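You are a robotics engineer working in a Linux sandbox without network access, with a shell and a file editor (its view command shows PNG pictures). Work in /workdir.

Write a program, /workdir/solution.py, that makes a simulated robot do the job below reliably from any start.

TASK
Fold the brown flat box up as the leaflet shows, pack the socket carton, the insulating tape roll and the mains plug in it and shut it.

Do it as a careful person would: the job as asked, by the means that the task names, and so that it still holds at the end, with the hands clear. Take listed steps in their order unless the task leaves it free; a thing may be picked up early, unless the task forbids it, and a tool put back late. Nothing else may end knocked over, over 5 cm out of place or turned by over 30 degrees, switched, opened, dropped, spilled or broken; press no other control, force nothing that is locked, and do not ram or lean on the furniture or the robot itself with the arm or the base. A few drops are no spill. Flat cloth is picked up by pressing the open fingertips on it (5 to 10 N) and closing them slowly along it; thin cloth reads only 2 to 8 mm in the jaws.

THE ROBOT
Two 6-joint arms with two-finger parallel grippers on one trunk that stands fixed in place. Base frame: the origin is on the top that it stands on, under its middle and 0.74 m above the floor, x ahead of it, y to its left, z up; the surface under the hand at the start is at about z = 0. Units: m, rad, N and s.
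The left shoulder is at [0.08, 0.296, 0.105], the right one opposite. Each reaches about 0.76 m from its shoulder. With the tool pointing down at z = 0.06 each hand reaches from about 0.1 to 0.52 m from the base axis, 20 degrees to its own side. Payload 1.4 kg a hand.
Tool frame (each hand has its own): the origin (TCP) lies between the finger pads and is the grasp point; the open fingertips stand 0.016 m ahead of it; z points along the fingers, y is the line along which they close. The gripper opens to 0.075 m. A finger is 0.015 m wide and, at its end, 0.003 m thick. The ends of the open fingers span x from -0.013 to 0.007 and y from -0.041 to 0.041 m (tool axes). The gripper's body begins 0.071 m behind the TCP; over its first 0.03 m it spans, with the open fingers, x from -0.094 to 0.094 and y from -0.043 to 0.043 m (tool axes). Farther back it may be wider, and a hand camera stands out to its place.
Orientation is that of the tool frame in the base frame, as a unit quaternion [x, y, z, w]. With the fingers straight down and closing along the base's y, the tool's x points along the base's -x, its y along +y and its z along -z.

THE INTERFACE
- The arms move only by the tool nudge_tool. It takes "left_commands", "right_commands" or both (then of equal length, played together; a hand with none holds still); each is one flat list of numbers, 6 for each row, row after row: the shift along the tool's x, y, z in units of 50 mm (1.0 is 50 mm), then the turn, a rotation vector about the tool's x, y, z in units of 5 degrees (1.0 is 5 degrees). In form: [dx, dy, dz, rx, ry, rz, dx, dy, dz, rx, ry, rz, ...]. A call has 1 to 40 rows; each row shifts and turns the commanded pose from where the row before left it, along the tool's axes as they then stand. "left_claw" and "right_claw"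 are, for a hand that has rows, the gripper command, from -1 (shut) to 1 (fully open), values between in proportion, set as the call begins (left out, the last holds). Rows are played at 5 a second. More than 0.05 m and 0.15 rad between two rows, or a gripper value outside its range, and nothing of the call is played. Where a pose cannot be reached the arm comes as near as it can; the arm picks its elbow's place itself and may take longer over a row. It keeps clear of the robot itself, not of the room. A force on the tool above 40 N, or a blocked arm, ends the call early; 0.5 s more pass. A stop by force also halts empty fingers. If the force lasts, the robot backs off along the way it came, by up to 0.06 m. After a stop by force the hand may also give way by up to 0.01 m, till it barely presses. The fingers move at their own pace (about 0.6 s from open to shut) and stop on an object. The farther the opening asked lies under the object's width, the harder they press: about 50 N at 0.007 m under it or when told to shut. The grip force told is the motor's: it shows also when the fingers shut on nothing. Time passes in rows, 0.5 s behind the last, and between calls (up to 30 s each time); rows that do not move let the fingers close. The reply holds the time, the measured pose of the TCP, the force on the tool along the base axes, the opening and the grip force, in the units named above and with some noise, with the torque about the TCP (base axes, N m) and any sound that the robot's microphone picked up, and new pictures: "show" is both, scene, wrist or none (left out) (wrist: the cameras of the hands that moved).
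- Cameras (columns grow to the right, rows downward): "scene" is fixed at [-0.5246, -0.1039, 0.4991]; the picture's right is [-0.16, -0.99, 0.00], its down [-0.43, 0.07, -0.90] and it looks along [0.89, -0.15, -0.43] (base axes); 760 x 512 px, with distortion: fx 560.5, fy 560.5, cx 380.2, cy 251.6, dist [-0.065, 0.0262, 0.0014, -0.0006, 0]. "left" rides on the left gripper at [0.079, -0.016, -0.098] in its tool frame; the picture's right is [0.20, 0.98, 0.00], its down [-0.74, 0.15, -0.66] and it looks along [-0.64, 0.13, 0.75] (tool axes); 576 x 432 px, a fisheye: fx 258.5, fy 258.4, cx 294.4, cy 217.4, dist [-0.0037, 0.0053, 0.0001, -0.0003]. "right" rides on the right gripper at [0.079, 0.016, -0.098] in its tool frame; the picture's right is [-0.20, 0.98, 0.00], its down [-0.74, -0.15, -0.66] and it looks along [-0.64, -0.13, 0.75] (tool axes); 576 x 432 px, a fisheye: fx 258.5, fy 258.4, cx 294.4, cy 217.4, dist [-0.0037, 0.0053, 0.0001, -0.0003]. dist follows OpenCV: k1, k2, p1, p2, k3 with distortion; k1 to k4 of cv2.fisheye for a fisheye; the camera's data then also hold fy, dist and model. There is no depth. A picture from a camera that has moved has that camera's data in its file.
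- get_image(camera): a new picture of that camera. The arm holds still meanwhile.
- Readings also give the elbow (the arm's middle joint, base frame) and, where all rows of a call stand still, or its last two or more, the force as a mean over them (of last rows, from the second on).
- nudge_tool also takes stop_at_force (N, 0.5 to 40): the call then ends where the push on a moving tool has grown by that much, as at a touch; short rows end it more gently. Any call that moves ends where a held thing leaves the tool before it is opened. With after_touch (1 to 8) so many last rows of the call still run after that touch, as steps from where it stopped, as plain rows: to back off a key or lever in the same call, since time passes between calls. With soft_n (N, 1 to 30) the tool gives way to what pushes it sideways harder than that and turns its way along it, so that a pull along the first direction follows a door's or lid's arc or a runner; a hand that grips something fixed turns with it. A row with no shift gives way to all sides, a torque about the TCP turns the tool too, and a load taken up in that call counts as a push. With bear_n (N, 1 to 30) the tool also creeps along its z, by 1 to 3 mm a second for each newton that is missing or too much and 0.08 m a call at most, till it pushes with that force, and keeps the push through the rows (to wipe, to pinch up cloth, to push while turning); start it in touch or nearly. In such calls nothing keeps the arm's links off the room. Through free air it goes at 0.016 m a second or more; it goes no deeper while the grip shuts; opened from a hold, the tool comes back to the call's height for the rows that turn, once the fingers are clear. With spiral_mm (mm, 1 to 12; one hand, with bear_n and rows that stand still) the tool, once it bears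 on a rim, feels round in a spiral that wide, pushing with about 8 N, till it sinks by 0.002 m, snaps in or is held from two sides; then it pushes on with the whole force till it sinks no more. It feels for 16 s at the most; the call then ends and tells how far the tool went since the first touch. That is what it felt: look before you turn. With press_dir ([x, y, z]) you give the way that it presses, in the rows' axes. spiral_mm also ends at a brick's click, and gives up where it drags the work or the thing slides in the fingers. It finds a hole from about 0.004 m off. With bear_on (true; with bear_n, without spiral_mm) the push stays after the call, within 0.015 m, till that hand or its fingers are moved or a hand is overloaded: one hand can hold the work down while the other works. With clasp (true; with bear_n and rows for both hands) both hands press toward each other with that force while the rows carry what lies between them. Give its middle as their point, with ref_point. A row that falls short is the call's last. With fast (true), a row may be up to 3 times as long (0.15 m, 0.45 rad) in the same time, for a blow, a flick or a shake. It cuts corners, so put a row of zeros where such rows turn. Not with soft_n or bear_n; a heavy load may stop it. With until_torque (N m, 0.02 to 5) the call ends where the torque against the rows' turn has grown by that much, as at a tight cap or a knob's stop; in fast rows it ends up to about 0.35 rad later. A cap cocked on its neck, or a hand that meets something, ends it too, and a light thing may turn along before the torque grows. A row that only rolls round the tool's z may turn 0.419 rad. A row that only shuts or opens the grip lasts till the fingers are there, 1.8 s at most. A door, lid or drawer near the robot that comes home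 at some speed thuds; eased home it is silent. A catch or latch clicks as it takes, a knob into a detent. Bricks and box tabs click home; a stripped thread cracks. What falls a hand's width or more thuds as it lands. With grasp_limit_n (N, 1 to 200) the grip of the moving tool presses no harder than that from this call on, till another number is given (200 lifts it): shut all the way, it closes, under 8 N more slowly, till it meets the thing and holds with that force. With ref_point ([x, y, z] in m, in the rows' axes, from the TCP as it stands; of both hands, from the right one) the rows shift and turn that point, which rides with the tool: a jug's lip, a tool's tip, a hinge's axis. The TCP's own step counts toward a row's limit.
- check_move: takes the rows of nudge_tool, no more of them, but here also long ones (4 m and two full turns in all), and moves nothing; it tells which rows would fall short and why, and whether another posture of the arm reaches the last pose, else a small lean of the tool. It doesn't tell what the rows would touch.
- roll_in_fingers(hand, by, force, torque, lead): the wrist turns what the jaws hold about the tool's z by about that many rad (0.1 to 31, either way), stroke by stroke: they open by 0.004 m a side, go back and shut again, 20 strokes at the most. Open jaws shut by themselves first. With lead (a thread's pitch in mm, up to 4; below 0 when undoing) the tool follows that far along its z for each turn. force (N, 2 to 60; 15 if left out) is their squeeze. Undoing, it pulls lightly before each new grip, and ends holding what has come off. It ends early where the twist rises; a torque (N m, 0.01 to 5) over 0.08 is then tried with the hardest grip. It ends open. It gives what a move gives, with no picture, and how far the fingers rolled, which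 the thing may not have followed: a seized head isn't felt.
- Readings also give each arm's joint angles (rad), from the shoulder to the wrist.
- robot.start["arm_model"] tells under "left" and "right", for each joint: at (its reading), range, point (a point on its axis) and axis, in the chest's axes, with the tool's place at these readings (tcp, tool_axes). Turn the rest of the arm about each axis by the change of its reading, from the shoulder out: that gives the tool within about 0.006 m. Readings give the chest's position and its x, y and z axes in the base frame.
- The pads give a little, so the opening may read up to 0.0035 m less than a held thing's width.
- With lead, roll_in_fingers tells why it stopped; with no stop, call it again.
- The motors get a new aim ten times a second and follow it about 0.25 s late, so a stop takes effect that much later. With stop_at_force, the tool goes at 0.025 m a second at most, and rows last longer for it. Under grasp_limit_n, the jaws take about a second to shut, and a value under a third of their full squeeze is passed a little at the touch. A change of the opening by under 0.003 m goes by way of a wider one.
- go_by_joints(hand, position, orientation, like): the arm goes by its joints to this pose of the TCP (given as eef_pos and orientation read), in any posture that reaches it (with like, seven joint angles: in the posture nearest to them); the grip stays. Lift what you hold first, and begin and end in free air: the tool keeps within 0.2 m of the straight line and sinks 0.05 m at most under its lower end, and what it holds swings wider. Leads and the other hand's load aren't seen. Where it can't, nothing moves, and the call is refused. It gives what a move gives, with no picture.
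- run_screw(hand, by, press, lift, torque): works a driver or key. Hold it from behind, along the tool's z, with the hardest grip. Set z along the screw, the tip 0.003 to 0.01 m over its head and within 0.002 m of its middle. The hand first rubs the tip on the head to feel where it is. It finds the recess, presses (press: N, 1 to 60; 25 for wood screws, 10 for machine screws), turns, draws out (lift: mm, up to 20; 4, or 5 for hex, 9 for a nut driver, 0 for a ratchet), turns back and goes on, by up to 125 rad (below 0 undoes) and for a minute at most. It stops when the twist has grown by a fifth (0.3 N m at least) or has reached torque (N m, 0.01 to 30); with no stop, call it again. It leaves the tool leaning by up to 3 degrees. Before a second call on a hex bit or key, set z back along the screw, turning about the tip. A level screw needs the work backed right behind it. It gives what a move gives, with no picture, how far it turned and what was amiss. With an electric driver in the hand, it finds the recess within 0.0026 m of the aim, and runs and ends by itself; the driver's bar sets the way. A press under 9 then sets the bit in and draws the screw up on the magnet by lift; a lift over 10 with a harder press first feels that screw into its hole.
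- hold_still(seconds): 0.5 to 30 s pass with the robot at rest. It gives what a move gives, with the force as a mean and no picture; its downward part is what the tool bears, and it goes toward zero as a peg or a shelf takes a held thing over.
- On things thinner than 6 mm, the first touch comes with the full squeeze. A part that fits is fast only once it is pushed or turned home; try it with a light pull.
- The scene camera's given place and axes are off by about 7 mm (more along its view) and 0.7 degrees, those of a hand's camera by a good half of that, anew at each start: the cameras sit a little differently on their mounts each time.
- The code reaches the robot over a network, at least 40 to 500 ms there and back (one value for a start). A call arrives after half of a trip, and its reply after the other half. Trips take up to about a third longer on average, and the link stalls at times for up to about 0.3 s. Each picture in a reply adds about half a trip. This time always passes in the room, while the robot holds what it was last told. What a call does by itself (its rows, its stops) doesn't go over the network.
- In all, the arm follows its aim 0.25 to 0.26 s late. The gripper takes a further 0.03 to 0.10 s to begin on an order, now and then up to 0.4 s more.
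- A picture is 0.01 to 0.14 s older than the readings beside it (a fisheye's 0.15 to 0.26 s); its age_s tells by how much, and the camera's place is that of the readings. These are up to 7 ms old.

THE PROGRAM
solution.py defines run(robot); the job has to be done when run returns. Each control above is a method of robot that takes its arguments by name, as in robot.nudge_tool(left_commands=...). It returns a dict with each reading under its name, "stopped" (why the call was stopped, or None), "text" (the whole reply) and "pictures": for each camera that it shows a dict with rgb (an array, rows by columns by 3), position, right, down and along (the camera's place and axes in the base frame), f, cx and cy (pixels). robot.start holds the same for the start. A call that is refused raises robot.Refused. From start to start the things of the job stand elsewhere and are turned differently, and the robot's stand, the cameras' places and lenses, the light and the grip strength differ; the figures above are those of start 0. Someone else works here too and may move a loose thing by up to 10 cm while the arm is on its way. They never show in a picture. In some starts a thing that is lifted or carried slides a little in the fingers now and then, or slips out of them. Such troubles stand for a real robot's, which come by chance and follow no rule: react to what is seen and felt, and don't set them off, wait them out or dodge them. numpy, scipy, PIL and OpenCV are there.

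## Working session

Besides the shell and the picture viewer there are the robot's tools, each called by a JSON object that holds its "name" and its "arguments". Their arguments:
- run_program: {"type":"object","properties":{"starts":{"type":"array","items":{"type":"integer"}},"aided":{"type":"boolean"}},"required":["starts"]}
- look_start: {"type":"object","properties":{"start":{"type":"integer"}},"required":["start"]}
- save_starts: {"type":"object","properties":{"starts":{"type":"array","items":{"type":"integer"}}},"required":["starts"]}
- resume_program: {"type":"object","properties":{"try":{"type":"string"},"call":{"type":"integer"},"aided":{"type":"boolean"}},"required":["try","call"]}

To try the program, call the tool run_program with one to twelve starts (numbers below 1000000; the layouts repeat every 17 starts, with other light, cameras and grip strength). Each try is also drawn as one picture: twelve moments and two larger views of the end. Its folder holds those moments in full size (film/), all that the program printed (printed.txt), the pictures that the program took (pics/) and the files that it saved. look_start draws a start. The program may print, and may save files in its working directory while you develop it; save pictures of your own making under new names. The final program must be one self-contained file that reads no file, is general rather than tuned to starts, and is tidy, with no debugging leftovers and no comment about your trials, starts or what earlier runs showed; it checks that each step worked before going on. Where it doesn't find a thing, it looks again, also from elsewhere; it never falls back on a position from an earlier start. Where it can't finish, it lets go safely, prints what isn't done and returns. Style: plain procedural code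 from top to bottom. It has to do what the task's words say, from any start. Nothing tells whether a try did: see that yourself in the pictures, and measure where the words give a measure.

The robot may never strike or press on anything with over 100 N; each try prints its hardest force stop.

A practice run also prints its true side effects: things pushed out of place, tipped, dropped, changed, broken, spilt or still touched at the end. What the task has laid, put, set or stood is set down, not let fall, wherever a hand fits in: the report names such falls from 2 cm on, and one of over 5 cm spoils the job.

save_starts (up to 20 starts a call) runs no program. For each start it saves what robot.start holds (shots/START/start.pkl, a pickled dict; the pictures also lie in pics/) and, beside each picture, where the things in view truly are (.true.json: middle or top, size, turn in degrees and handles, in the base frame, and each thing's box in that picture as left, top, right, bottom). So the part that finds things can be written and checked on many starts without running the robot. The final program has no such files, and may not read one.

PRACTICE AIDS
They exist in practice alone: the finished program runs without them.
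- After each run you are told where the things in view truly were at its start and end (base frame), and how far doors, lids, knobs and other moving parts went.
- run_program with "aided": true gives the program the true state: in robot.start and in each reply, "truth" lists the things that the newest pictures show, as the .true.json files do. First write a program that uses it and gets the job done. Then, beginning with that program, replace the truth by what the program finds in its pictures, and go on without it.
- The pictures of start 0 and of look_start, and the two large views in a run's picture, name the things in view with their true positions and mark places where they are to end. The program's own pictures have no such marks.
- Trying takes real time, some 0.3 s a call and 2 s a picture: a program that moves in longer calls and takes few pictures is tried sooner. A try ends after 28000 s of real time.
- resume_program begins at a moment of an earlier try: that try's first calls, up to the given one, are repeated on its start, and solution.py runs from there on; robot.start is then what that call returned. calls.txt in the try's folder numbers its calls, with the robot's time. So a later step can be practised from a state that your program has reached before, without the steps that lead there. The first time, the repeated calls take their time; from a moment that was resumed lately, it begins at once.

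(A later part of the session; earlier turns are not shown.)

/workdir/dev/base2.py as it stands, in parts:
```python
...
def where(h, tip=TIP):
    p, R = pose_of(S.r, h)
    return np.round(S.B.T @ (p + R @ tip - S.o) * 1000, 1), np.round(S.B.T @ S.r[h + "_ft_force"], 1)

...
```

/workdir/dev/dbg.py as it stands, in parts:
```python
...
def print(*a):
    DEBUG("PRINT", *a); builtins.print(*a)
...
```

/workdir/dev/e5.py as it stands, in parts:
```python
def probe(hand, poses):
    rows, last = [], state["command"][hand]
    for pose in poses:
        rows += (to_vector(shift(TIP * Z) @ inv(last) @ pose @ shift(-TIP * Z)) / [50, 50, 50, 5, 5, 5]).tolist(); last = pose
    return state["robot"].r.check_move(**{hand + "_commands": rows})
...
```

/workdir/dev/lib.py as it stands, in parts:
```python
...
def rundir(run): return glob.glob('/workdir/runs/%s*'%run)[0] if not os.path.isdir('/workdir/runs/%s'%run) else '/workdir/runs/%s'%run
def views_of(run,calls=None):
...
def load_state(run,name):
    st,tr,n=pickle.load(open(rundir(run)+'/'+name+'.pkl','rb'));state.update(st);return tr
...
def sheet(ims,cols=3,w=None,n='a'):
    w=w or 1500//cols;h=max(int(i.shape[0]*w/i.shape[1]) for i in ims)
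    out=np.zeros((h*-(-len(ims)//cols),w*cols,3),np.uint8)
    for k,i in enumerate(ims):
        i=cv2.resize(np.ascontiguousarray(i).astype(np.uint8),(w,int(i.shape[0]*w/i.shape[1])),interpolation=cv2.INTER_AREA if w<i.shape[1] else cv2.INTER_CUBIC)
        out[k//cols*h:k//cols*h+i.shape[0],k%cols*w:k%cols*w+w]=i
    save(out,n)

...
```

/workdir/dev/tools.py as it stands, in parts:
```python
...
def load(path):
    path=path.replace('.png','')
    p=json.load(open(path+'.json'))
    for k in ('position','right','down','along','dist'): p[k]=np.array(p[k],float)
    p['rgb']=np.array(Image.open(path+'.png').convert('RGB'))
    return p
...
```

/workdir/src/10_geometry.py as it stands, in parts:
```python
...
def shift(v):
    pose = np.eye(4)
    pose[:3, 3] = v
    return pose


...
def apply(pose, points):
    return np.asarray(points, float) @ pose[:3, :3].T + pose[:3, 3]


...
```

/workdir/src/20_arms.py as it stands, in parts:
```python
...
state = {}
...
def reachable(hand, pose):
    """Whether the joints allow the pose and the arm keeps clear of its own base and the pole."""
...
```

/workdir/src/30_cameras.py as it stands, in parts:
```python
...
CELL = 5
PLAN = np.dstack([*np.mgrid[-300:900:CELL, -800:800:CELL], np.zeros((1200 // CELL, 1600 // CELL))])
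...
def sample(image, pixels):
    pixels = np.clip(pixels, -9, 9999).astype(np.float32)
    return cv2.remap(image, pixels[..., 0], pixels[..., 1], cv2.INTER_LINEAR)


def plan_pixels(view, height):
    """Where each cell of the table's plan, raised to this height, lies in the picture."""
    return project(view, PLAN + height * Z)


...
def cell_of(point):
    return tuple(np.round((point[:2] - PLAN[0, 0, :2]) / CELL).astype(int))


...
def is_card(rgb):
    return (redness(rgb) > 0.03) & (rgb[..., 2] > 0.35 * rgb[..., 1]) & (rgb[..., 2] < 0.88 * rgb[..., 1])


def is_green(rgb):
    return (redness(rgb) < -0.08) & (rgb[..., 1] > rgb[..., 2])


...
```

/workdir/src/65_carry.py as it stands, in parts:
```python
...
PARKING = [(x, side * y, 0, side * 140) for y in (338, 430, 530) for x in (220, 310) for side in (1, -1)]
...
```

```bash
cd /workdir && cut -c1-330 runs/084*/log.txt | head -3;  cut -c1-120 runs/084*/log.txt | tail -n +4
```

```text
{'stopped': None, 'text': 'every row is in reach', 'every row is in reach': '', 'truth': [{'name': 'brown flat box', 'centre': [0.181, -0.052, 0.002], 'size': [0.183, 0.123, 0.003], 'yaw': 85.0, 'tilt': 0, 'foot_top_z': [0.0, 0.003]}, {'name': 'socket carton', 'centre': [0.279, -0.362, 0.013], 'size': [0.056, 0.034, 0.026], 'yaw
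0 0 every row is in reach
{'stopped': None, 'text': "left hand would fall short: row 6 (row 6: the arm would meet the robot's body; short by 0.025 m and 0.0 rad; no clear posture reaches the last pose from here; it does with the tool turned by [0.07, 0.244, 0.0] rad about the base axes)", 'left hand would fall short': "row 6 (row 6: the arm would meet th
0 12 left hand would fall short: row 6 (row 6: the arm would meet the robot's body; short by 0.025 m and 0.0 rad; n
0 -12 every row is in reach
0 24 left hand would fall short: row 6 (row 6: the arm would meet the robot's body; short by 0.063 m and 0.0 rad; n
0 -24 every row is in reach
0 34 left hand would fall short: row 6 (row 6: the arm would meet the robot's body; short by 0.07 m and 0.0 rad; no
25 0 left hand would fall short: row 6 (row 6: the arm would meet the robot's body; short by 0.016 m and 0.0 rad; a
25 12 left hand would fall short: row 6 (row 6: the arm would meet the robot's body; short by 0.045 m and 0.0 rad; n
25 -12 every row is in reach
25 24 left hand would fall short: row 6 (row 6: the arm would meet the robot's body; short by 0.057 m and 0.0 rad; n
25 -24 every row is in reach
25 -36 every row is in reach
-25 0 left hand would fall short: row 6 (row 6: the arm would meet the robot's body; short by 0.067 m and 0.0 rad; n
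-25 12 left hand would fall short: row 4, 5, 6 (row 4: the arm would meet the robot's body; short by 0.006 m and 0.0 
-25 -12 left hand would fall short: row 6 (row 6: the arm would meet the robot's body; short by 0.047 m and 0.0 rad; n
-25 24 left hand would fall short: row 4, 5, 6 (row 4: the arm would meet the robot's body; short by 0.032 m and 0.07
-25 -24 left hand would fall short: row 6 (row 6: the arm would meet the robot's body; short by 0.006 m and 0.0 rad; n
-25 34 left hand would fall short: row 3, 4, 5, 6 (row 3: the arm would meet the robot's body; short by 0.02 m and 0.
-25 44 left hand would fall short: row 3, 4, 5, 6 (row 3: the arm would meet the robot's body; short by 0.011 m and 0
205 0 left hand would fall short: row 6 (row 6: the arm would meet the robot's body; short by 0.059 m and 0.0 rad; n
205 -12 left hand would fall short: row 6 (row 6: the arm would meet the robot's body; short by 0.066 m and 0.0 rad; n
205 -24 left hand would fall short: row 5, 6 (row 5: the arm would meet the robot's body; short by 0.002 m and 0.052 r
205 -36 left hand would fall short: row 5, 6 (row 5: the arm would meet the robot's body; short by 0.003 m and 0.14 ra
90 0 left hand would fall short: row 6 (row 6: the arm would meet the robot's body; short by 0.056 m and 0.0 rad; n
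90 -12 left hand would fall short: row 6 (row 6: the arm would meet the robot's body; short by 0.066 m and 0.0 rad; n
90 -24 left hand would fall short: row 5, 6 (row 5: the arm would meet the robot's body; short by 0.003 m and 0.052 r
90 -36 left hand would fall short: row 5, 6 (row 5: the arm would meet the robot's body; short by 0.009 m and 0.122 r
270 0 left hand would fall short: row 6 (row 6: the arm would meet the robot's body; short by 0.013 m and 0.0 rad; a
270 12 left hand would fall short: row 6 (row 6: the arm would meet the robot's body; short by 0.048 m and 0.0 rad; n
270 -12 every row is in reach
270 24 left hand would fall short: row 6 (row 6: the arm would meet the robot's body; short by 0.061 m and 0.0 rad; n
270 -24 left hand would fall short: row 6 (row 6: the arm would meet the robot's body; short by 0.016 m and 0.0 rad; n
270 -36 every row is in reach
```

```bash
cd /workdir && cat > dev/t25.py <<'E'
exec(open('/workdir/dev/lib.py').read())
D=pickle.load(open(glob.glob('/workdir/runs/084*/probe.pkl')[0],'rb'))
ok=np.array(['every' in t for _,_,t in D]); P=np.array([p for _,p,_ in D]); print(ok.mean())
mine=np.array([all(reachable('left',shift(z*Z)@p) for z in (0,70)) for p in P]); print('mine',(mine&~ok).sum(),(~mine&ok).sum())
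res=[]
for x,z in product(range(-120,120,15),range(0,-220,-20)):
    pts=np.array([apply(p,[x,0,z]) for p in P])
    for cx in (20,40,60,80):
        d=norm(pts[:,:2]-[cx,300],axis=1); t=d[ok].min(); res.append(((d<t),x,z,cx,t))
left=~ok
for _ in range(5):
    b=max(res,key=lambda r:(r[0]&left).sum()); print((b[0]&left).sum(),left.sum(),b[1:]); left=left&~b[0]
for x,z in ((0,0),(84,-120),(-44,-182),(-90,-80)): print(x,z,np.sort(norm(np.array([apply(p,[x,0,z]) for p in P[ok]])[:,:2]-[60,300],axis=1))[:6])
E
python3 dev/t25.py; grep -h -A3 "^carry" runs/08[23]*/log.txt | grep -B1 -A2 "was blocked;" | cut -c1-200 | head; grep -l "was blocked;" runs/08[23]*/log.txt
```

```text
0.5523809523809524
mine 38 33
95 188 (0, -140, 60, np.float64(99.16600197062878))
25 93 (105, -160, 60, np.float64(46.032920787558204))
17 68 (-60, -180, 60, np.float64(117.96551594526724))
5 51 (15, -20, 60, np.float64(86.87697678745155))
2 46 (-30, -40, 40, np.float64(118.38203079535992))
0 0 [ 91.88  93.93  97.8  100.01 100.23 100.6 ]
84 -120 [54.36 60.88 62.19 64.36 64.6  67.22]
-44 -182 [109.81 112.66 113.33 113.74 114.9  116.24]
-90 -80 [121.46 122.36 123.34 125.33 125.89 130.15]
   ~ 53 socket carton [0.055, -0.101, 0.013] -> [0.267, 0.282, 0.047] 2
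   ! 53 [('stopped', 'stopped in row 27 (left hand): the arm was blocked; the commanded pose is now the measured one'), ('stopped in row 27 (left hand)', 'the arm was blocked; the commanded pose is no
--
carry socket carton left [  49. -102.    4.] [ 0.  0. -1.] [220. 338.   4.] 56
runs/083_start0/log.txt
```

```bash
cd /workdir && cat > dev/t26.py <<'E'
exec(open('/workdir/dev/lib.py').read())
ims=[]
for run in sys.argv[1:]:
    ms=sorted(int(os.path.basename(f)[1:-4]) for f in glob.glob(rundir(run)+'/m*.pkl'))
    load_state(run,'m%d'%ms[1])
    im=np.dstack([state['table']*160]*3).astype(np.uint8)
    for s in PARKING+[(60,300),(60,-300),(0,0)]: cv2.circle(im,tuple(int(c) for c in cell_of(np.array(s))[::-1]),4,(255,0,0) if len(s)>2 else (0,100,255),-1)
    ims.append(im[::-1,::-1])
ims.append(np.array(Image.open(sorted(glob.glob(rundir(sys.argv[1])+'/film/*.png'))[1]).convert('RGB')))
sheet(ims,len(ims),1400//len(ims))
E
python3 dev/t26.py 083_start0 083_start3; grep -n "def bare_table" -A14 src/*.py | cut -d- -f3-; ls runs/083_start0/film; ./sec 083_start0 prepare 150 | sed -n '8,24p'
```

```text
src/60_items.py:77:def bare_table(views):
    """The cells of the plan that some picture shows as bare table; the room's walls are brighter."""
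    between_arms = (np.abs(PLAN[..., 0] - 200) < 150) & (np.abs(PLAN[..., 1]) < 320)
    table = np.zeros(PLAN.shape[:2], bool)
    for view in views:
        pixels = plan_pixels(view, 0)
        plain, light = sample(is_plain_green(view["rgb"]), pixels) > 0, sample(view["rgb"], pixels)[..., 1]
        if np.any(plain & between_arms):
            table |= plain & (light < 1.2 * np.median(light[plain & between_arms]))
    return table


00_0s.png
01_43s.png
02_88s.png
03_154s.png
04_212s.png
05_324s.png
06_466s.png
07_558s.png
08_681s.png
09_799s.png
10_932s.png
11_999s.png
  item 45 socket carton [  43.  -104.5  109. ] 0.74 err [-2.9  0.1 -0.8]
  item 46 tape roll [ 508. -603.  -11.] 0.59 err [  1.7  -2.3 -99.8]
  item 47 mains plug [ 574. -363.  338.] 0.99 err [   2.5   -3.  -173.8]
  item 50 socket carton [  46.  -104.5  -71. ] 0.69 err [  0.1   0.1 179.2]
carry socket carton left [  44.5 -105.     5.5] [-0.2 -0.1 -1. ] [219.  336.8   5.5] 56
  held 55.1
   ~ 53 socket carton [0.055, -0.101, 0.013] -> [0.267, 0.282, 0.047] 2
   ! 53 [('stopped', 'stopped in row 27 (left hand): the arm was blocked; the commanded pose is now the measured one'), ('stopped in row 27 (left hand
   ~ 54 socket carton [0.267, 0.282, 0.047] -> [0.059, -0.098, 0.047] 1
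   ~ 57 socket carton [0.058, -0.098, 0.047] -> [0.057, -0.1, 0.013] 
  item 61 socket carton [  48.5 -103.   -70. ] 0.67 err [   0.6   -0.4 -179.8]
  item 67 socket carton [  49. -102.  -71.] 0.74 err [  1.1   0.6 179.2]
carry socket carton left [  49. -102.    4.] [ 0.  0. -1.] [220. 338.   4.] 56
  held 55.199999999999996
   ~ 70 socket carton [0.057, -0.099, 0.013] -> [0.223, 0.341, 0.043] 1
   ~ 72 socket carton [0.218, 0.342, 0.044] -> [0.216, 0.343, 0.013] 1
72 put l[-397 -540 8.6] F[-1 0 7] o55.2 |   
```

View /workdir/v/a.png

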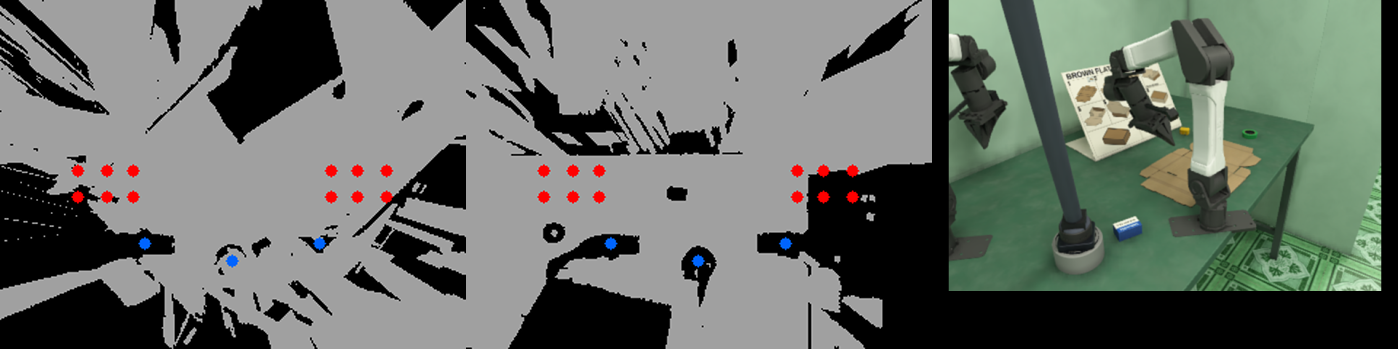

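```bash
cd /workdir && cat > dev/t27.py <<'E'
exec(open('/workdir/dev/lib.py').read())
ims=[]
for run in sys.argv[1:]:
    vs=[v for v in views_of(run,range(1,48))]
    cols=[];W=[]
    for v in vs:
        px=plan_pixels(v,0); c=sample(v['rgb'],px); ok=(c.sum(-1)>0)&(is_green(c)|is_card(c))
        cols.append(np.where(ok[...,None],c,np.nan))
    import warnings; warnings.simplefilter('ignore')
    im=np.nan_to_num(np.nanmedian(cols,0)).astype(np.uint8)
    im=cv2.resize(im,None,fx=2,fy=2)
    for s in PARKING+[(60,300),(60,-300),(0,0)]: cv2.circle(im,tuple(int(2*c) for c in cell_of(np.array(s))[::-1]),5,(255,0,0) if len(s)>2 else (0,100,255),-1)
    ims.append(im[::-1,::-1])
print(CELL,PLAN.shape,PLAN[0,0],PLAN[-1,-1])
sheet(ims,min(4,len(ims)),1600//min(4,len(ims)))
E
python3 dev/t27.py 083_start0 083_start1 083_start2 083_start3 062_start4 062_start5 062_start6 062_start7 082_start8 082_start9 082_start10 082_start11 082_start12 082_start13 083_start14 083_start15 083_start16
```

```text
5 (240, 320, 3) [-300. -800.    0.] [895. 795.   0.]
```

View /workdir/v/a.png

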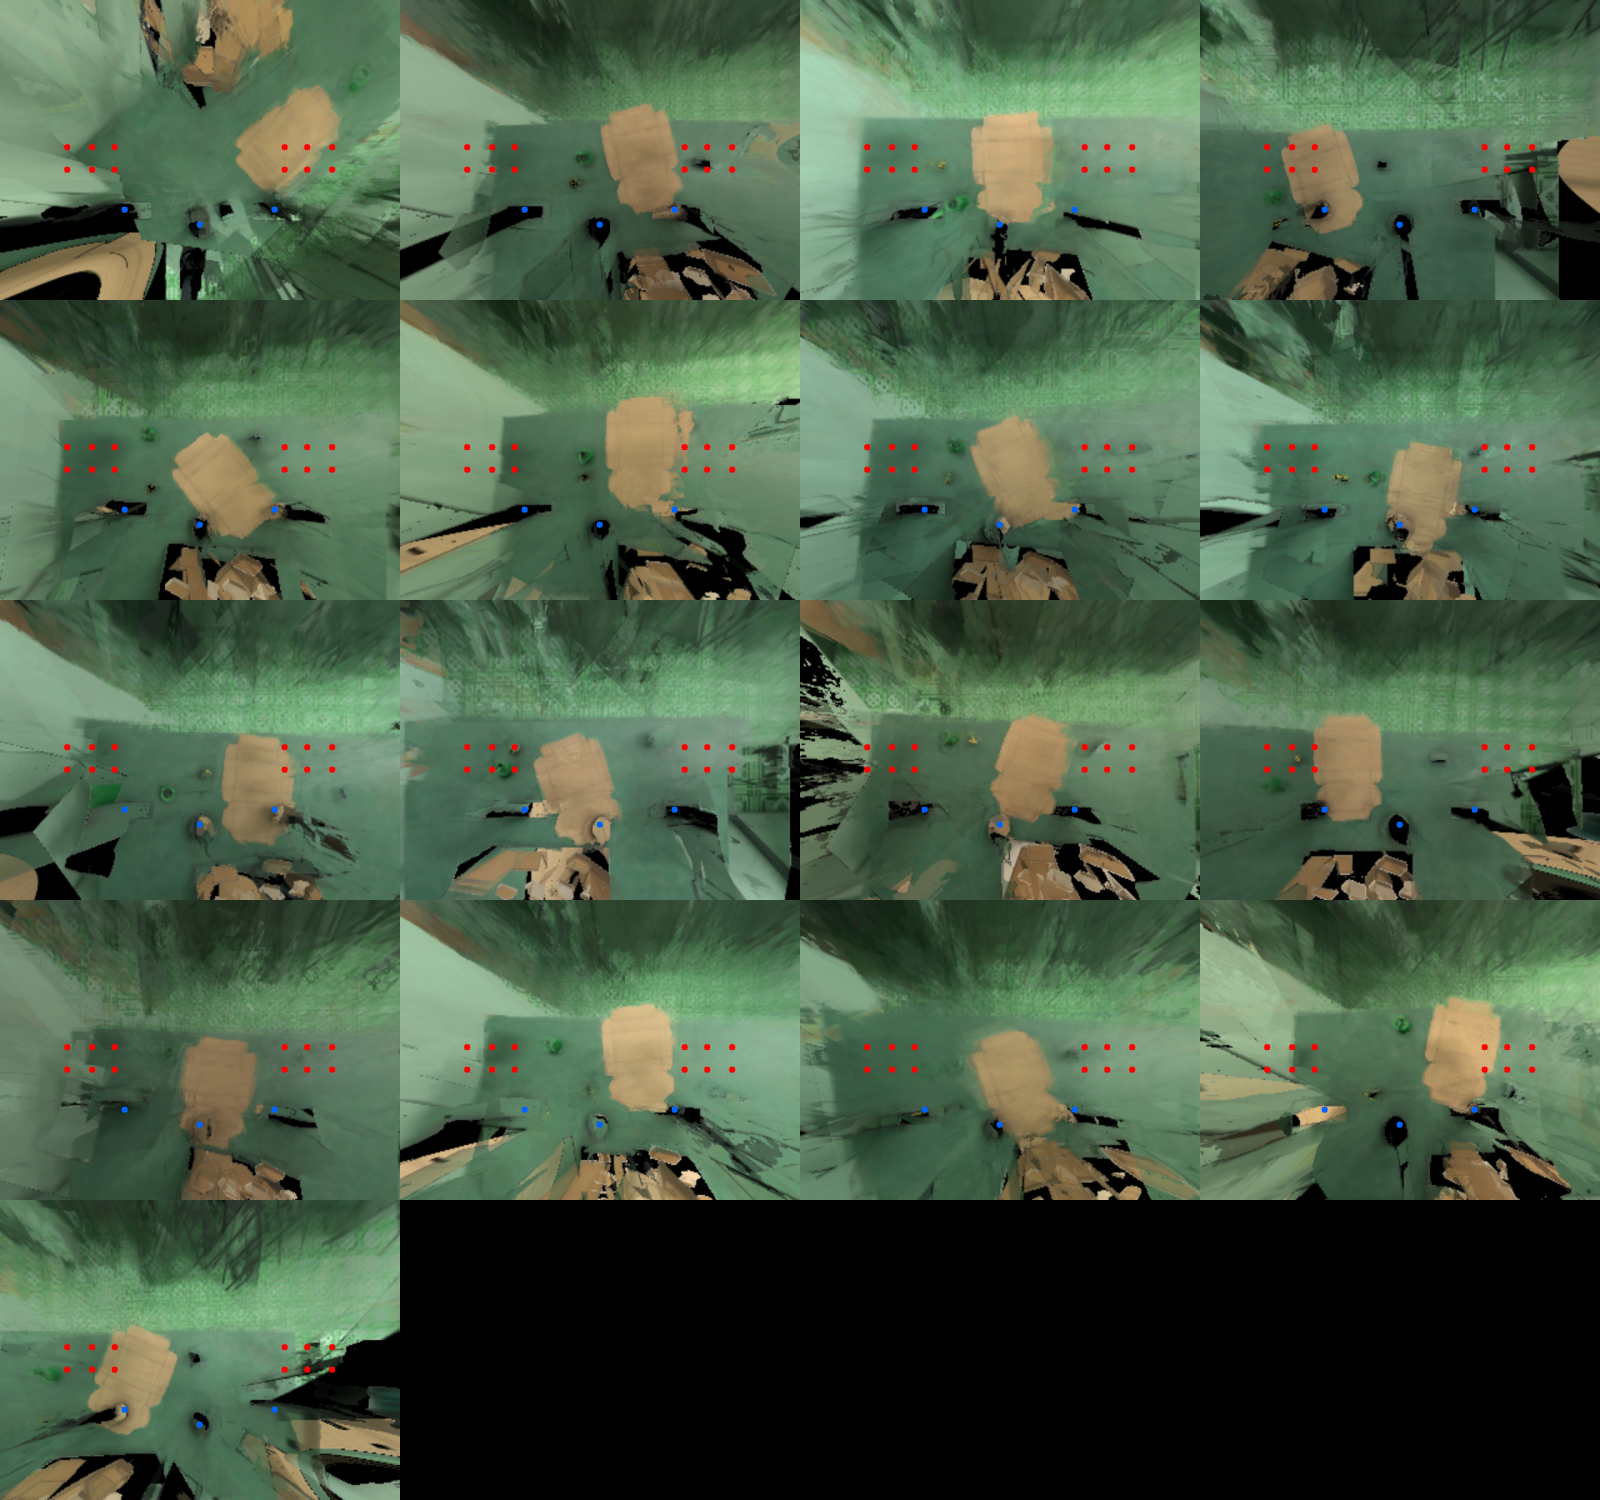

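```bash
cd /workdir && wc -l src/*.py && cat src/10_geometry.py src/20_arms.py
```

```text
   94 src/10_geometry.py
  196 src/20_arms.py
   98 src/30_cameras.py
  185 src/40_blank.py
   55 src/50_model.py
  109 src/55_fit.py
   88 src/60_items.py
  172 src/65_carry.py
  310 src/70_tray.py
   87 src/75_lid.py
  130 src/80_pack.py
   71 src/85_job.py
 1595 total
"""Fold a flat mailer box, pack three things in it and shut it.

Lengths are in millimetres and angles in degrees, except joint angles (radians).
A pose is a 4 x 4 matrix. The pose of a hand has its origin between the fingertips.
"""
from contextlib import suppress
from itertools import product

import cv2
import numpy as np
from numpy.linalg import inv, norm
from scipy.optimize import least_squares
from scipy.spatial.transform import Rotation

X, Y, Z = np.eye(3)


class GiveUp(Exception):
    """A step could not be done."""


# ---------------------------------------------------------------- geometry

def cos(deg):
    return np.cos(np.radians(deg))


def sin(deg):
    return np.sin(np.radians(deg))


def wrap(deg):
    return (deg + 180) % 360 - 180


def heading(v):
    return np.degrees(np.arctan2(v[1], v[0]))


def unit(v):
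    v = np.asarray(v, float)
    return v / (norm(v, axis=-1, keepdims=True) + 1e-12)


def shift(v):
    pose = np.eye(4)
    pose[:3, 3] = v
    return pose


def turn(axis, deg, about=(0, 0, 0)):
    x, y, z = axis
    cross = np.array([[0, -z, y], [z, 0, -x], [-y, x, 0]])
    pose = np.eye(4)
    pose[:3, :3] += sin(deg) * cross + (1 - cos(deg)) * cross @ cross
    pose[:3, 3] = about - pose[:3, :3] @ about
    return pose


def on_table(x, y, yaw):
    return shift([x, y, 0]) @ turn(Z, yaw)


def apply(pose, points):
    return np.asarray(points, float) @ pose[:3, :3].T + pose[:3, 3]


def from_vector(v):
    """The pose of a shift and a rotation vector."""
    return shift(v[:3]) @ turn(unit(v[3:]), norm(v[3:]))


def to_vector(pose):
    return np.r_[pose[:3, 3], np.degrees(Rotation.from_matrix(pose[:3, :3]).as_rotvec())]


def leaning(toward, deg):
    """The direction of fingers that point down and, by so many degrees, toward somewhere."""
    return sin(deg) * unit(toward) - cos(deg) * Z


def at_height(pose, z):
    return shift((z - pose[2, 3]) * Z) @ pose


def aim(point, along, camera_side):
    """The pose at a point with z along the fingers and x toward the hand camera's side."""
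    z = unit(along)
    y = unit(np.cross(z, camera_side))
    pose = shift(point)
    pose[:3, :3] = np.c_[np.cross(y, z), y, z]
    return pose


# ---------------------------------------------------------------- the arms

HANDS = ("left", "right")
SIGN = {"left": 1, "right": -1}
OTHER = {"left": "right", "right": "left"}
SHOULDER = {hand: np.array([60.0, 300 * SIGN[hand], 105]) for hand in HANDS}
UPPER_ARM, FOREARM, WRIST, HAND_LENGTH, CRANK, TIP = 264, 252.2, 74, 182.3, 44, 16
ELBOW_KINK = 0.2401
JOINT_LOW = np.array([-2.583, -1.535, 0.035, -1.535, 0.035, -2.059])
JOINT_HIGH = np.array([2.583, 2.059, 3.054, 1.535, 3.106, 2.059])
JOINT_STIFFNESS = np.array([80e3, 80e3, 80e3, 40e3, 10e3, 10e3])
HAND_CORNERS = [(x, y, z) for x, z in ((0, 0), (7, -75), (-95, -75), (-75, -190), (100, -120)) for y in (-42, 0, 42)]
OPEN = 75

state = {}


def forward(hand, q):
    """The hand's pose at these joint angles, and a point on and the axis of each joint."""
    m = -SIGN[hand]
    a = np.degrees(q)
    base = shift(SHOULDER[hand]) @ turn(Z, m * a[0])
    shoulder = base @ shift(20 * X) @ turn(Y, a[1])
    elbow = shoulder @ shift(UPPER_ARM * Z) @ turn(Y, np.degrees(q[2] - ELBOW_KINK))
    wrist = elbow @ shift(FOREARM * Z) @ turn(Y, np.degrees(q[3] + ELBOW_KINK))
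    palm = wrist @ shift(WRIST * Z) @ turn(X, m * (a[4] - 90)) @ turn(Z, m * a[5])
    points = np.array([link[:3, 3] for link in (base, shoulder, elbow, wrist, palm, palm)])
    axes = np.array([m * Z, base[:3, 1], base[:3, 1], base[:3, 1], m * wrist[:3, 0], m * palm[:3, 2]])
    return palm @ shift([CRANK, 0, HAND_LENGTH]), points, axes


def inverse(hand, pose):
    """The joint angles for a pose, and how far they keep from their limits."""
    m = -SIGN[hand]
    palm = apply(pose, [-CRANK, 0, -HAND_LENGTH]) - SHOULDER[hand]
    local = turn(Z, -heading(palm)) @ pose
    pitch = np.arctan2(local[0, 2], local[2, 2]) % (2 * np.pi)
    side = -np.arcsin(np.clip(local[1, 2], -1, 1))
    roll = np.arctan2(local[1, 0], local[1, 1])
    out, up = norm(palm[:2]) - 20 - WRIST * np.sin(pitch), palm[2] - WRIST * np.cos(pitch)
    stretch = (out**2 + up**2 - UPPER_ARM**2 - FOREARM**2) / (2 * UPPER_ARM * FOREARM)
    bend = np.arccos(np.clip(stretch, -1, 1))
    lift = np.arctan2(out, up) - np.arctan2(FOREARM * np.sin(bend), UPPER_ARM + FOREARM * np.cos(bend))
    q = np.array([m * np.radians(heading(palm)), lift, bend + ELBOW_KINK,
                  pitch - lift - bend - ELBOW_KINK, np.pi / 2 + m * side, m * roll])
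    return q, min(np.min(q - JOINT_LOW), np.min(JOINT_HIGH - q), 0.97 - stretch)


def ask(control, **arguments):
    """Use one of the robot's controls; keep its readings and count the clicks that it heard."""
    reply = getattr(state["robot"], control)(**arguments)
    state["reply"] = {**state["reply"], **reply}
    state["clicks"] += str(reply.get("heard")).count("click")
    return reply


def read_pose(hand):
    pose = shift(1000 * np.array(state["reply"][hand + "_eef_pos"]))
    pose[:3, :3] = Rotation.from_quat(state["reply"][hand + "_orientation"]).as_matrix()
    return pose @ shift(TIP * Z)


def read_opening(hand):
    return 1000 * state["reply"][hand + "_opening"]


def base_error(hand, errors):
    return shift(SHOULDER[hand]) @ from_vector(errors[hand]["base"]) @ shift(-SHOULDER[hand])


def calibrated(hand, q, errors):
    """Where the hand truly is when the motors read these joint angles."""
    return base_error(hand, errors) @ forward(hand, q + errors[hand]["joints"])[0]


def command_for(hand, pose):
    """What the motors must be told for the hand to be truly at this pose."""
    q = inverse(hand, inv(base_error(hand, state["errors"])) @ pose)[0]
    return forward(hand, q - state["errors"][hand]["joints"])[0]


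def true_pose(hand):
    return calibrated(hand, inverse(hand, read_pose(hand))[0], state["errors"])


def goal_pose(hand):
    return calibrated(hand, inverse(hand, state["command"][hand])[0], state["errors"])


def pressing(hand, pose, force):
    """The pose to command so that the soft arm, stopped at this pose, pushes with this force."""
    q = inverse(hand, pose)[0]
    _, points, axes = forward(hand, q)
    return forward(hand, q + np.cross(axes, pose[:3, 3] - points) @ force / JOINT_STIFFNESS)[0]


def play(paths, jaws=None, **options):
    """Send true poses, one for each row; tell whether all of them were played."""
    for first in range(0, max(map(len, paths.values())), 40):
        order, commands = dict(options), dict(state["command"])
        for hand, path in paths.items():
            rows = []
            for pose in path[first:first + 40]:
                command = command_for(hand, pose)
                step = shift(TIP * Z) @ inv(commands[hand]) @ command @ shift(-TIP * Z)
                rows += (to_vector(step) / [50, 50, 50, 5, 5, 5]).tolist()
                commands[hand] = command
            order[hand + "_commands"] = rows
            if jaws and hand in jaws and first == 0:
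                order[hand + "_claw"] = float(2 * jaws[hand] / OPEN - 1)
        reply = ask("nudge_tool", **order)
        state["command"] = commands
        halted = [hand for hand in HANDS if reply["stopped"] or any(hand + " hand out of" in key for key in reply)]
        for hand in halted:
            state["command"][hand] = read_pose(hand)
            state["adrift"].add(hand)
        if halted:
            return False
    return True


def straight(hand, start, end, part):
    return start @ from_vector(part * to_vector(inv(start) @ end))


def swung(hand, start, end, part):
    """Between two poses by the joints, with the height changing evenly."""
    pose = forward(hand, (1 - part) * inverse(hand, start)[0] + part * inverse(hand, end)[0])[0]
    return at_height(pose, (1 - part) * start[2, 3] + part * end[2, 3])


def move(goals, speed=100, jaws=None, between=straight):
    """Take each hand through its list of poses, at about this speed in mm/s."""
    paths = {hand: [goal_pose(hand)] for hand in goals}
    for k in range(max(map(len, goals.values()))):
        legs = {hand: (paths[hand][-1], poses[min(k, len(poses) - 1)]) for hand, poses in goals.items()}
        rows = 1
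        for hand, leg in legs.items():
            marks = [between(hand, *leg, part) for part in np.linspace(0, 1, 5)]
            steps = 4 * np.array([to_vector(inv(a) @ b) for a, b in zip(marks, marks[1:])])
            rows = max(rows, norm(steps[:, :3], axis=1).max() * 5 / speed, norm(steps[:, 3:], axis=1).max() / 7)
        rows = int(np.ceil(rows))
        for hand, leg in legs.items():
            paths[hand] += [between(hand, *leg, (i + 1) / rows) for i in range(rows)]
    return play({hand: path[1:] for hand, path in paths.items()}, jaws)


def travel(goals, jaws=None):
    """Take hands through free air. After a stop, tie the command to a known pose again."""
    move(goals, 190, jaws, swung)
    for hand in sorted(state["adrift"] & set(goals)):
        command = command_for(hand, goals[hand][-1])
        try:
            reply = ask("go_by_joints", hand=hand, position=(apply(command, -TIP * Z) / 1000).tolist(),
                        orientation=Rotation.from_matrix(command[:3, :3]).as_quat().tolist(),
                        like=np.insert(inverse(hand, command)[0], 2, 0).tolist())
        except state["robot"].Refused as refusal:
            DEBUG("   refused", refusal)
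            continue
        state["command"][hand] = read_pose(hand) if reply["stopped"] else command
        if not reply["stopped"]:
            state["adrift"].remove(hand)
        wait(0.6)
    return not state["adrift"] & set(goals)


def catch_up(goals, slack=3):
    """Add to the command what the soft arms still lag behind these poses along the table."""
    for _ in range(2):
        lags = {hand: (pose - true_pose(hand))[:3, 3] * (1, 1, 0) for hand, pose in goals.items()}
        if slack < max(map(norm, lags.values())) < 40:
            move({hand: [shift(lag) @ goal_pose(hand)] * 2 for hand, lag in lags.items()}, 60)


def rise(*hands, height=70):
    """Take the push off, then lift the hands straight up."""
    move({hand: [true_pose(hand), at_height(true_pose(hand), max(height, true_pose(hand)[2, 3]))] for hand in hands})


def set_jaws(hand, opening, **options):
    play({hand: [goal_pose(hand)] * 4}, {hand: opening}, **options)
    return read_opening(hand)


def wait(seconds):
    ask("hold_still", seconds=seconds)


def reachable(hand, pose):
    """Whether the joints allow the pose and the arm keeps clear of its own base and the pole."""
    corners = apply(pose, HAND_CORNERS)[:, :2]
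    arm = np.linspace(SHOULDER[hand], apply(pose, [-CRANK, 0, -HAND_LENGTH]), 12)[:, :2]
    gaps = norm(corners - arm[0], axis=1).min() - 58, norm(corners, axis=1).min() - 65, norm(arm, axis=1).min() - 80
    return min(gaps) > 0 and inverse(hand, pose)[1] > 0.03 and inverse(hand, command_for(hand, pose))[1] > 0.03
```

```bash
cd /workdir && cat src/60_items.py src/65_carry.py
```

```text
# ---------------------------------------------------------------- seeing the three things

def rounded(length, width, radius, heights, x=0, y=0):
    """The corners of an upright prism whose outline is an oblong with round corners."""
    return np.array([(x + np.sign(cos(a)) * (length / 2 - radius) + radius * cos(a),
                      y + np.sign(sin(a)) * (width / 2 - radius) + radius * sin(a), z)
                     for a in range(5, 360, 10) for z in heights])


CARTON, TAPE, PLUG = "socket carton", "tape roll", "mains plug"
SOLIDS = {
    CARTON: [rounded(56, 34, 1, (0, 26))],
    TAPE: [rounded(57, 57, 28.5, (0, 17))],
    PLUG: [rounded(32, 36, 6, (1, 19))] + [rounded(19, 4.5, 1, (8, 12), 25, y) for y in (-9.5, 9.5)],
}
HOLES = {TAPE: [rounded(41, 41, 20.5, (17,))]}


def has_colour(name, rgb):
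    red, blue = redness(rgb), blueness(rgb)
    if name == CARTON:
        return (blue > 0.09) & (red < -0.1)
    if name == PLUG:
        return (blue < -0.34) & (red > -0.04) & (red < -0.35 * blue)
    return (red < -0.27) & (blue < -0.14) & (blue > 0.95 * red)


def mean_in_ring(plan, inner, outer):
    reach = outer // CELL
    distance = CELL * np.hypot(*np.mgrid[-reach:reach + 1, -reach:reach + 1])
    ring = ((distance >= inner) & (distance <= outer)).astype(np.float32)
    return cv2.filter2D(plan.astype(np.float32), -1, ring / ring.sum())


def spot_item(name, view):
    """How much each cell of the plan looks like this thing lying on the table or on card."""
    pixels = plan_pixels(view, SOLIDS[name][0][:, 2].max() - 2)
    colour = sample(has_colour(name, view["rgb"]).astype(np.float32), pixels)
    ground = sample(is_plain_green(view["rgb"]) | (view["card"] > 0), pixels)
    if name == TAPE:
        likeness = mean_in_ring(colour, 20, 28) - mean_in_ring(colour, 0, 14)
    else:
        likeness = mean_in_ring(colour, 0, 17) if name == PLUG else 2 * mean_in_ring(colour, 0, 28)
    likeness -= 2 * mean_in_ring(colour, 50, 70)
    return likeness * np.minimum(2.5 * mean_in_ring(ground, 45, 65), 1) * (steepness(view) > 0.33)


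def fit_item(name, view, near):
    """The x, y and yaw at which the thing's outline best covers its colours."""
    rgb = view["rgb"]
    own = has_colour(name, rgb)
    if name == CARTON:
        own |= (blueness(rgb) > -0.06) & (rgb[..., 1] > 110) | (blueness(rgb) > 0.02) & (redness(rgb) < -0.06)
    evidence = np.where(own, 1, -np.abs(view["card"]) / 2).astype(np.float32)

    def score(place):
        mask = np.zeros(own.shape, np.uint8)
        for value, parts in ((1, SOLIDS[name]), (0, HOLES.get(name, []))):
            for part in parts:
                pixels = np.round(8 * project(view, apply(on_table(*place), part))).astype(np.int32)
                cv2.fillConvexPoly(mask, cv2.convexHull(pixels), value, shift=3)
        return cv2.mean(evidence, mask)[0] * cv2.countNonZero(mask)

    def climb(place):
        best = score(place)
        for step in (8, 4, 2, 1, 0.5):
            for change in np.tile(np.r_[np.eye(3), -np.eye(3)] * [step, step, 2 * step], (2, 1)):
                while score(place + change) > best:
                    place = place + change
                    best = score(place)
        return place

    yaws = {CARTON: range(0, 180, 45), TAPE: [0], PLUG: range(0, 360, 30)}[name]
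    return max((climb(np.r_[near[:2], yaw]) for yaw in yaws), key=score)


def bare_table(views):
    """The cells of the plan that some picture shows as bare table; the room's walls are brighter."""
    between_arms = (np.abs(PLAN[..., 0] - 200) < 150) & (np.abs(PLAN[..., 1]) < 320)
    table = np.zeros(PLAN.shape[:2], bool)
    for view in views:
        pixels = plan_pixels(view, 0)
        plain, light = sample(is_plain_green(view["rgb"]), pixels) > 0, sample(view["rgb"], pixels)[..., 1]
        if np.any(plain & between_arms):
            table |= plain & (light < 1.2 * np.median(light[plain & between_arms]))
    return table


# ---------------------------------------------------------------- carrying the three things

GRIPS = {CARTON: [(0, 34), (180, 34), (90, 56), (270, 56)],
         PLUG: [(0, 36), (180, 36), (25, 70), (-25, 70), (155, 70), (205, 70)],
         TAPE: [(angle, 57) for angle in range(0, 360, 20)]}
LEANS = (0, 12, -12, 24, -24, 34, 44)
HOVER = 70


def see_item(name, views):
    """Note where the pictures show a thing; tell whether they do."""
    likeness = np.array([spot_item(name, view) for view in views])
    total = cv2.blur(np.sum(np.clip(likeness - 0.2, 0, 0.4), axis=0), (3, 3))
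    row, column = np.unravel_index(total.argmax(), total.shape)
    if total.max() < 0.06:
        DEBUG("  unseen", name, round(likeness.max(), 2))
        return False
    state["items"][name] = fit_item(name, views[likeness[:, row, column].argmax()], PLAN[row, column])
    ITEM(name, likeness[:, row, column].max())
    return True


def find_item(name, views=None):
    rest(*HANDS)
    if not see_item(name, views or [take_view(camera) for camera in CAMERAS]) and not see_item(name, look_around()):
        raise GiveUp(f"the {name} is not to be seen")


def grip_pose(name, point, side, lean):
    """The hand round a thing that stands at this point, with the hand camera toward the heading side."""
    toward = np.array([cos(side), sin(side), 0])
    along, middle = leaning(-toward, lean), SOLIDS[name][0][:, 2].mean()
    return aim(point + middle * Z + along * (middle - 4 - 7 * sin(abs(lean))) / cos(lean), along, toward)


def clears_rim(pose):
    """Whether the fingers' edges stay inside the rim of the box."""
    tips, roots = apply(inv(box_frame()) @ pose, [[[7, 0, 0], [-6, 0, 0]], [[7, 0, -52], [-50, 0, -52]]])
    at_rim = tips + (roots - tips) * (47 - tips[:, 2:]) / (roots - tips)[:, 2:]
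    return np.all(np.abs(at_rim[:, :2]) < (82, 45))


def plan_carry(name, goals):
    """For the first goal (x, y, z, yaw) that can be served: the hand, its two poses and the width gripped."""
    x, y, yaw = state["items"][name]
    for *point, goal_yaw in goals:
        plans = []
        for hand, lean, (angle, width) in product(HANDS, LEANS, GRIPS[name]):
            pick = grip_pose(name, np.array([x, y, 0]), yaw + angle, lean)
            for flip in (0, 180):
                put = grip_pose(name, np.array(point), goal_yaw + flip + angle * (name != TAPE), lean)
                fits = (point[2] == 0 or clears_rim(put)) and min(SIGN[hand] * y, SIGN[hand] * point[1]) > -135
                if fits and all(reachable(hand, shift(z * Z) @ pose) for pose in (pick, put) for z in (0, HOVER)):
                    rolls = sum(abs(inverse(hand, pose)[0][5]) for pose in (pick, put))
                    cost = abs(lean) + width + 6 * rolls + norm(pick[:3, 3] - SHOULDER[hand]) / 20
                    plans.append((cost, hand, pick, put, width))
        if plans:
            return min(plans, key=lambda plan: plan[0])[1:]
    raise GiveUp(f"no hand can carry the {name}")


def carry(name, goals, clearance=36):
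    """One try at setting a thing down at a goal. Afterwards its place is known anew."""
    hand, pick, put, width = plan_carry(name, goals)
    expected = state["items"][name]
    travel({hand: [rest_pose(hand)], OTHER[hand]: [rest_pose(OTHER[hand], 310, 0)]})
    travel({hand: [shift(HOVER * Z) @ pick] * 4}, {hand: OPEN})
    if not see_item(name, [take_view(hand)]):
        return find_item(name)
    *moved, twist = state["items"][name] - expected
    twist = 0 if name == TAPE else wrap(2 * twist) / 2
    if norm(moved) > 22 or abs(twist) > 15:
        return None
    pick = shift([*moved, 0]) @ turn(Z, twist, (*expected[:2], 0)) @ pick
    DEBUG("carry", name, hand, pick[:3, 3], pick[:3, 2], put[:3, 3], width)
    move({hand: [shift(35 * Z) @ pick, pick]}, 80, {hand: min(width + 30, OPEN)})
    held = set_jaws(hand, 0)
    DEBUG("  held", held)
    if 15 < held < 62:
        near = swung(hand, pick, put, max(1 - 160 / norm(put[:3, 3] - pick[:3, 3]), 0))
        way = [at_height(pose, pick[2, 3] + z) for pose, z in ((pick, 36), (near, 36), (near, clearance), (put, clearance))]
        if move({hand: way}, 130, between=swung):
            catch_up({hand: way[-1]})
            move({hand: [at_height(goal_pose(hand), put[2, 3] + z) for z in (8, -2, -2)]}, 60)
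            ANG("put", hand)
        elif read_opening(hand) > 15:
            travel({hand: [at_height(pick, true_pose(hand)[2, 3])]})
            move({hand: [pick]}, 60)
    set_jaws(hand, min(held + 9, OPEN))
    rise(hand, height=HOVER + 5)
    set_jaws(hand, OPEN)
    if not see_item(name, [take_view(hand)]):
        find_item(name)
    return rest(hand)


# ---------------------------------------------------------------- making room

FLAT_PLACE = np.array([250.0, 0, 90])
PARKING = [(x, side * y, 0, side * 140) for y in (338, 430, 530) for x in (220, 310) for side in (1, -1)]
HANDOVER = [(x, y, 0, 0) for y in (0, 60, -60, 120, -120) for x in (220, 300)]


def change_of_place(start, goal):
    return np.r_[goal[:2] - start[:2], wrap(goal[2] - start[2])]


def gap_to_blank(point, parts):
    """How far a point keeps from the blank at these parts of its way to the work place."""
    frames = [on_table(*box_place() + part * change_of_place(box_place(), FLAT_PLACE)) for part in parts]
    outlines = [np.float32(apply(frame, OUTLINE)[:, :2]) for frame in frames]
    return -max(cv2.pointPolygonTest(outline, (float(point[0]), float(point[1])), True) for outline in outlines)


def in_the_way(point, margin):
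    return abs(point[1]) < 285 + margin or gap_to_blank(point, np.linspace(0, 1, 20)) < margin


def free_spots(name, spots, margin):
    """Those of the spots that are bare table, this far from the box, and clear of the three things."""
    bare = mean_in_ring(state["table"], 0, 18) > 0.95
    return [spot for spot in spots if bare[cell_of(spot)] and gap_to_blank(spot, [0]) > margin and
            all(norm(spot[:2] - place[:2]) > (40 if other == name else 82) for other, place in state["items"].items())]


def make_room():
    """Set aside the things that lie where the box will be folded, or on its way there."""
    for _ in range(14):
        names = [name for name, place in state["items"].items() if in_the_way(place, 40)]
        if not names:
            return
        name = max(names, key=lambda name: abs(state["items"][name][1]))
        spots = sorted(PARKING, key=lambda spot: abs(spot[1] - state["items"][name][1]))
        carry(name, free_spots(name, [spot for spot in spots if not in_the_way(spot, 50)] + HANDOVER, 45))
    raise GiveUp("the things could not be set aside")


def drag_path(hand, frames):
    """Poses of a fingertip that rides on the blank through these frames, on the hand's own side of it."""
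    for ahead, lean, camera_side in product((0, 50, 100), (25, 38, 12, 0), (-X, SIGN[hand] * Y - X)):
        spot = frames[3][:3, :3].T @ [ahead, 80 * SIGN[hand], 4]
        path = [aim(apply(frame, spot), leaning(-SIGN[hand] * Y, lean), camera_side) for frame in frames]
        if all(reachable(hand, pose) for pose in path):
            return path
    raise GiveUp("the hands do not reach the flat box")


def drag_blank(place):
    """One stroke that slides the blank toward the work place. It is overlong, since fingertips creep on card."""
    change = 1.25 * change_of_place(place, FLAT_PLACE)
    change /= max(1, abs(change[2]) / 55, norm(change[:2]) / 220)
    frames = [on_table(*place + part * change) for part in np.linspace(0, 1, 7)]
    paths, strokes = {hand: drag_path(hand, frames) for hand in HANDS}, {}
    for hand, path in paths.items():
        strokes[hand] = [shift(3 * Z) @ path[0], pressing(hand, path[0], -9 * Z)]
        strokes[hand] += [pressing(hand, b, 7 * unit((b - a)[:3, 3]) - 9 * Z) for a, b in zip(path, path[1:])]
    travel({hand: [shift(45 * Z) @ paths[hand][0]] for hand in HANDS}, dict.fromkeys(HANDS, 0))
    move(strokes, 70)
    DEBUG("drag", change)
    rise(*HANDS)


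def bring_blank():
    place = box_place()
    for _ in range(12):
        if np.all(np.abs(change_of_place(place, FLAT_PLACE)) < (11, 16, 5)):
            return
        drag_blank(place)
        place, _ = look_for_blank()
    raise GiveUp("the flat box could not be slid between the arms")
```

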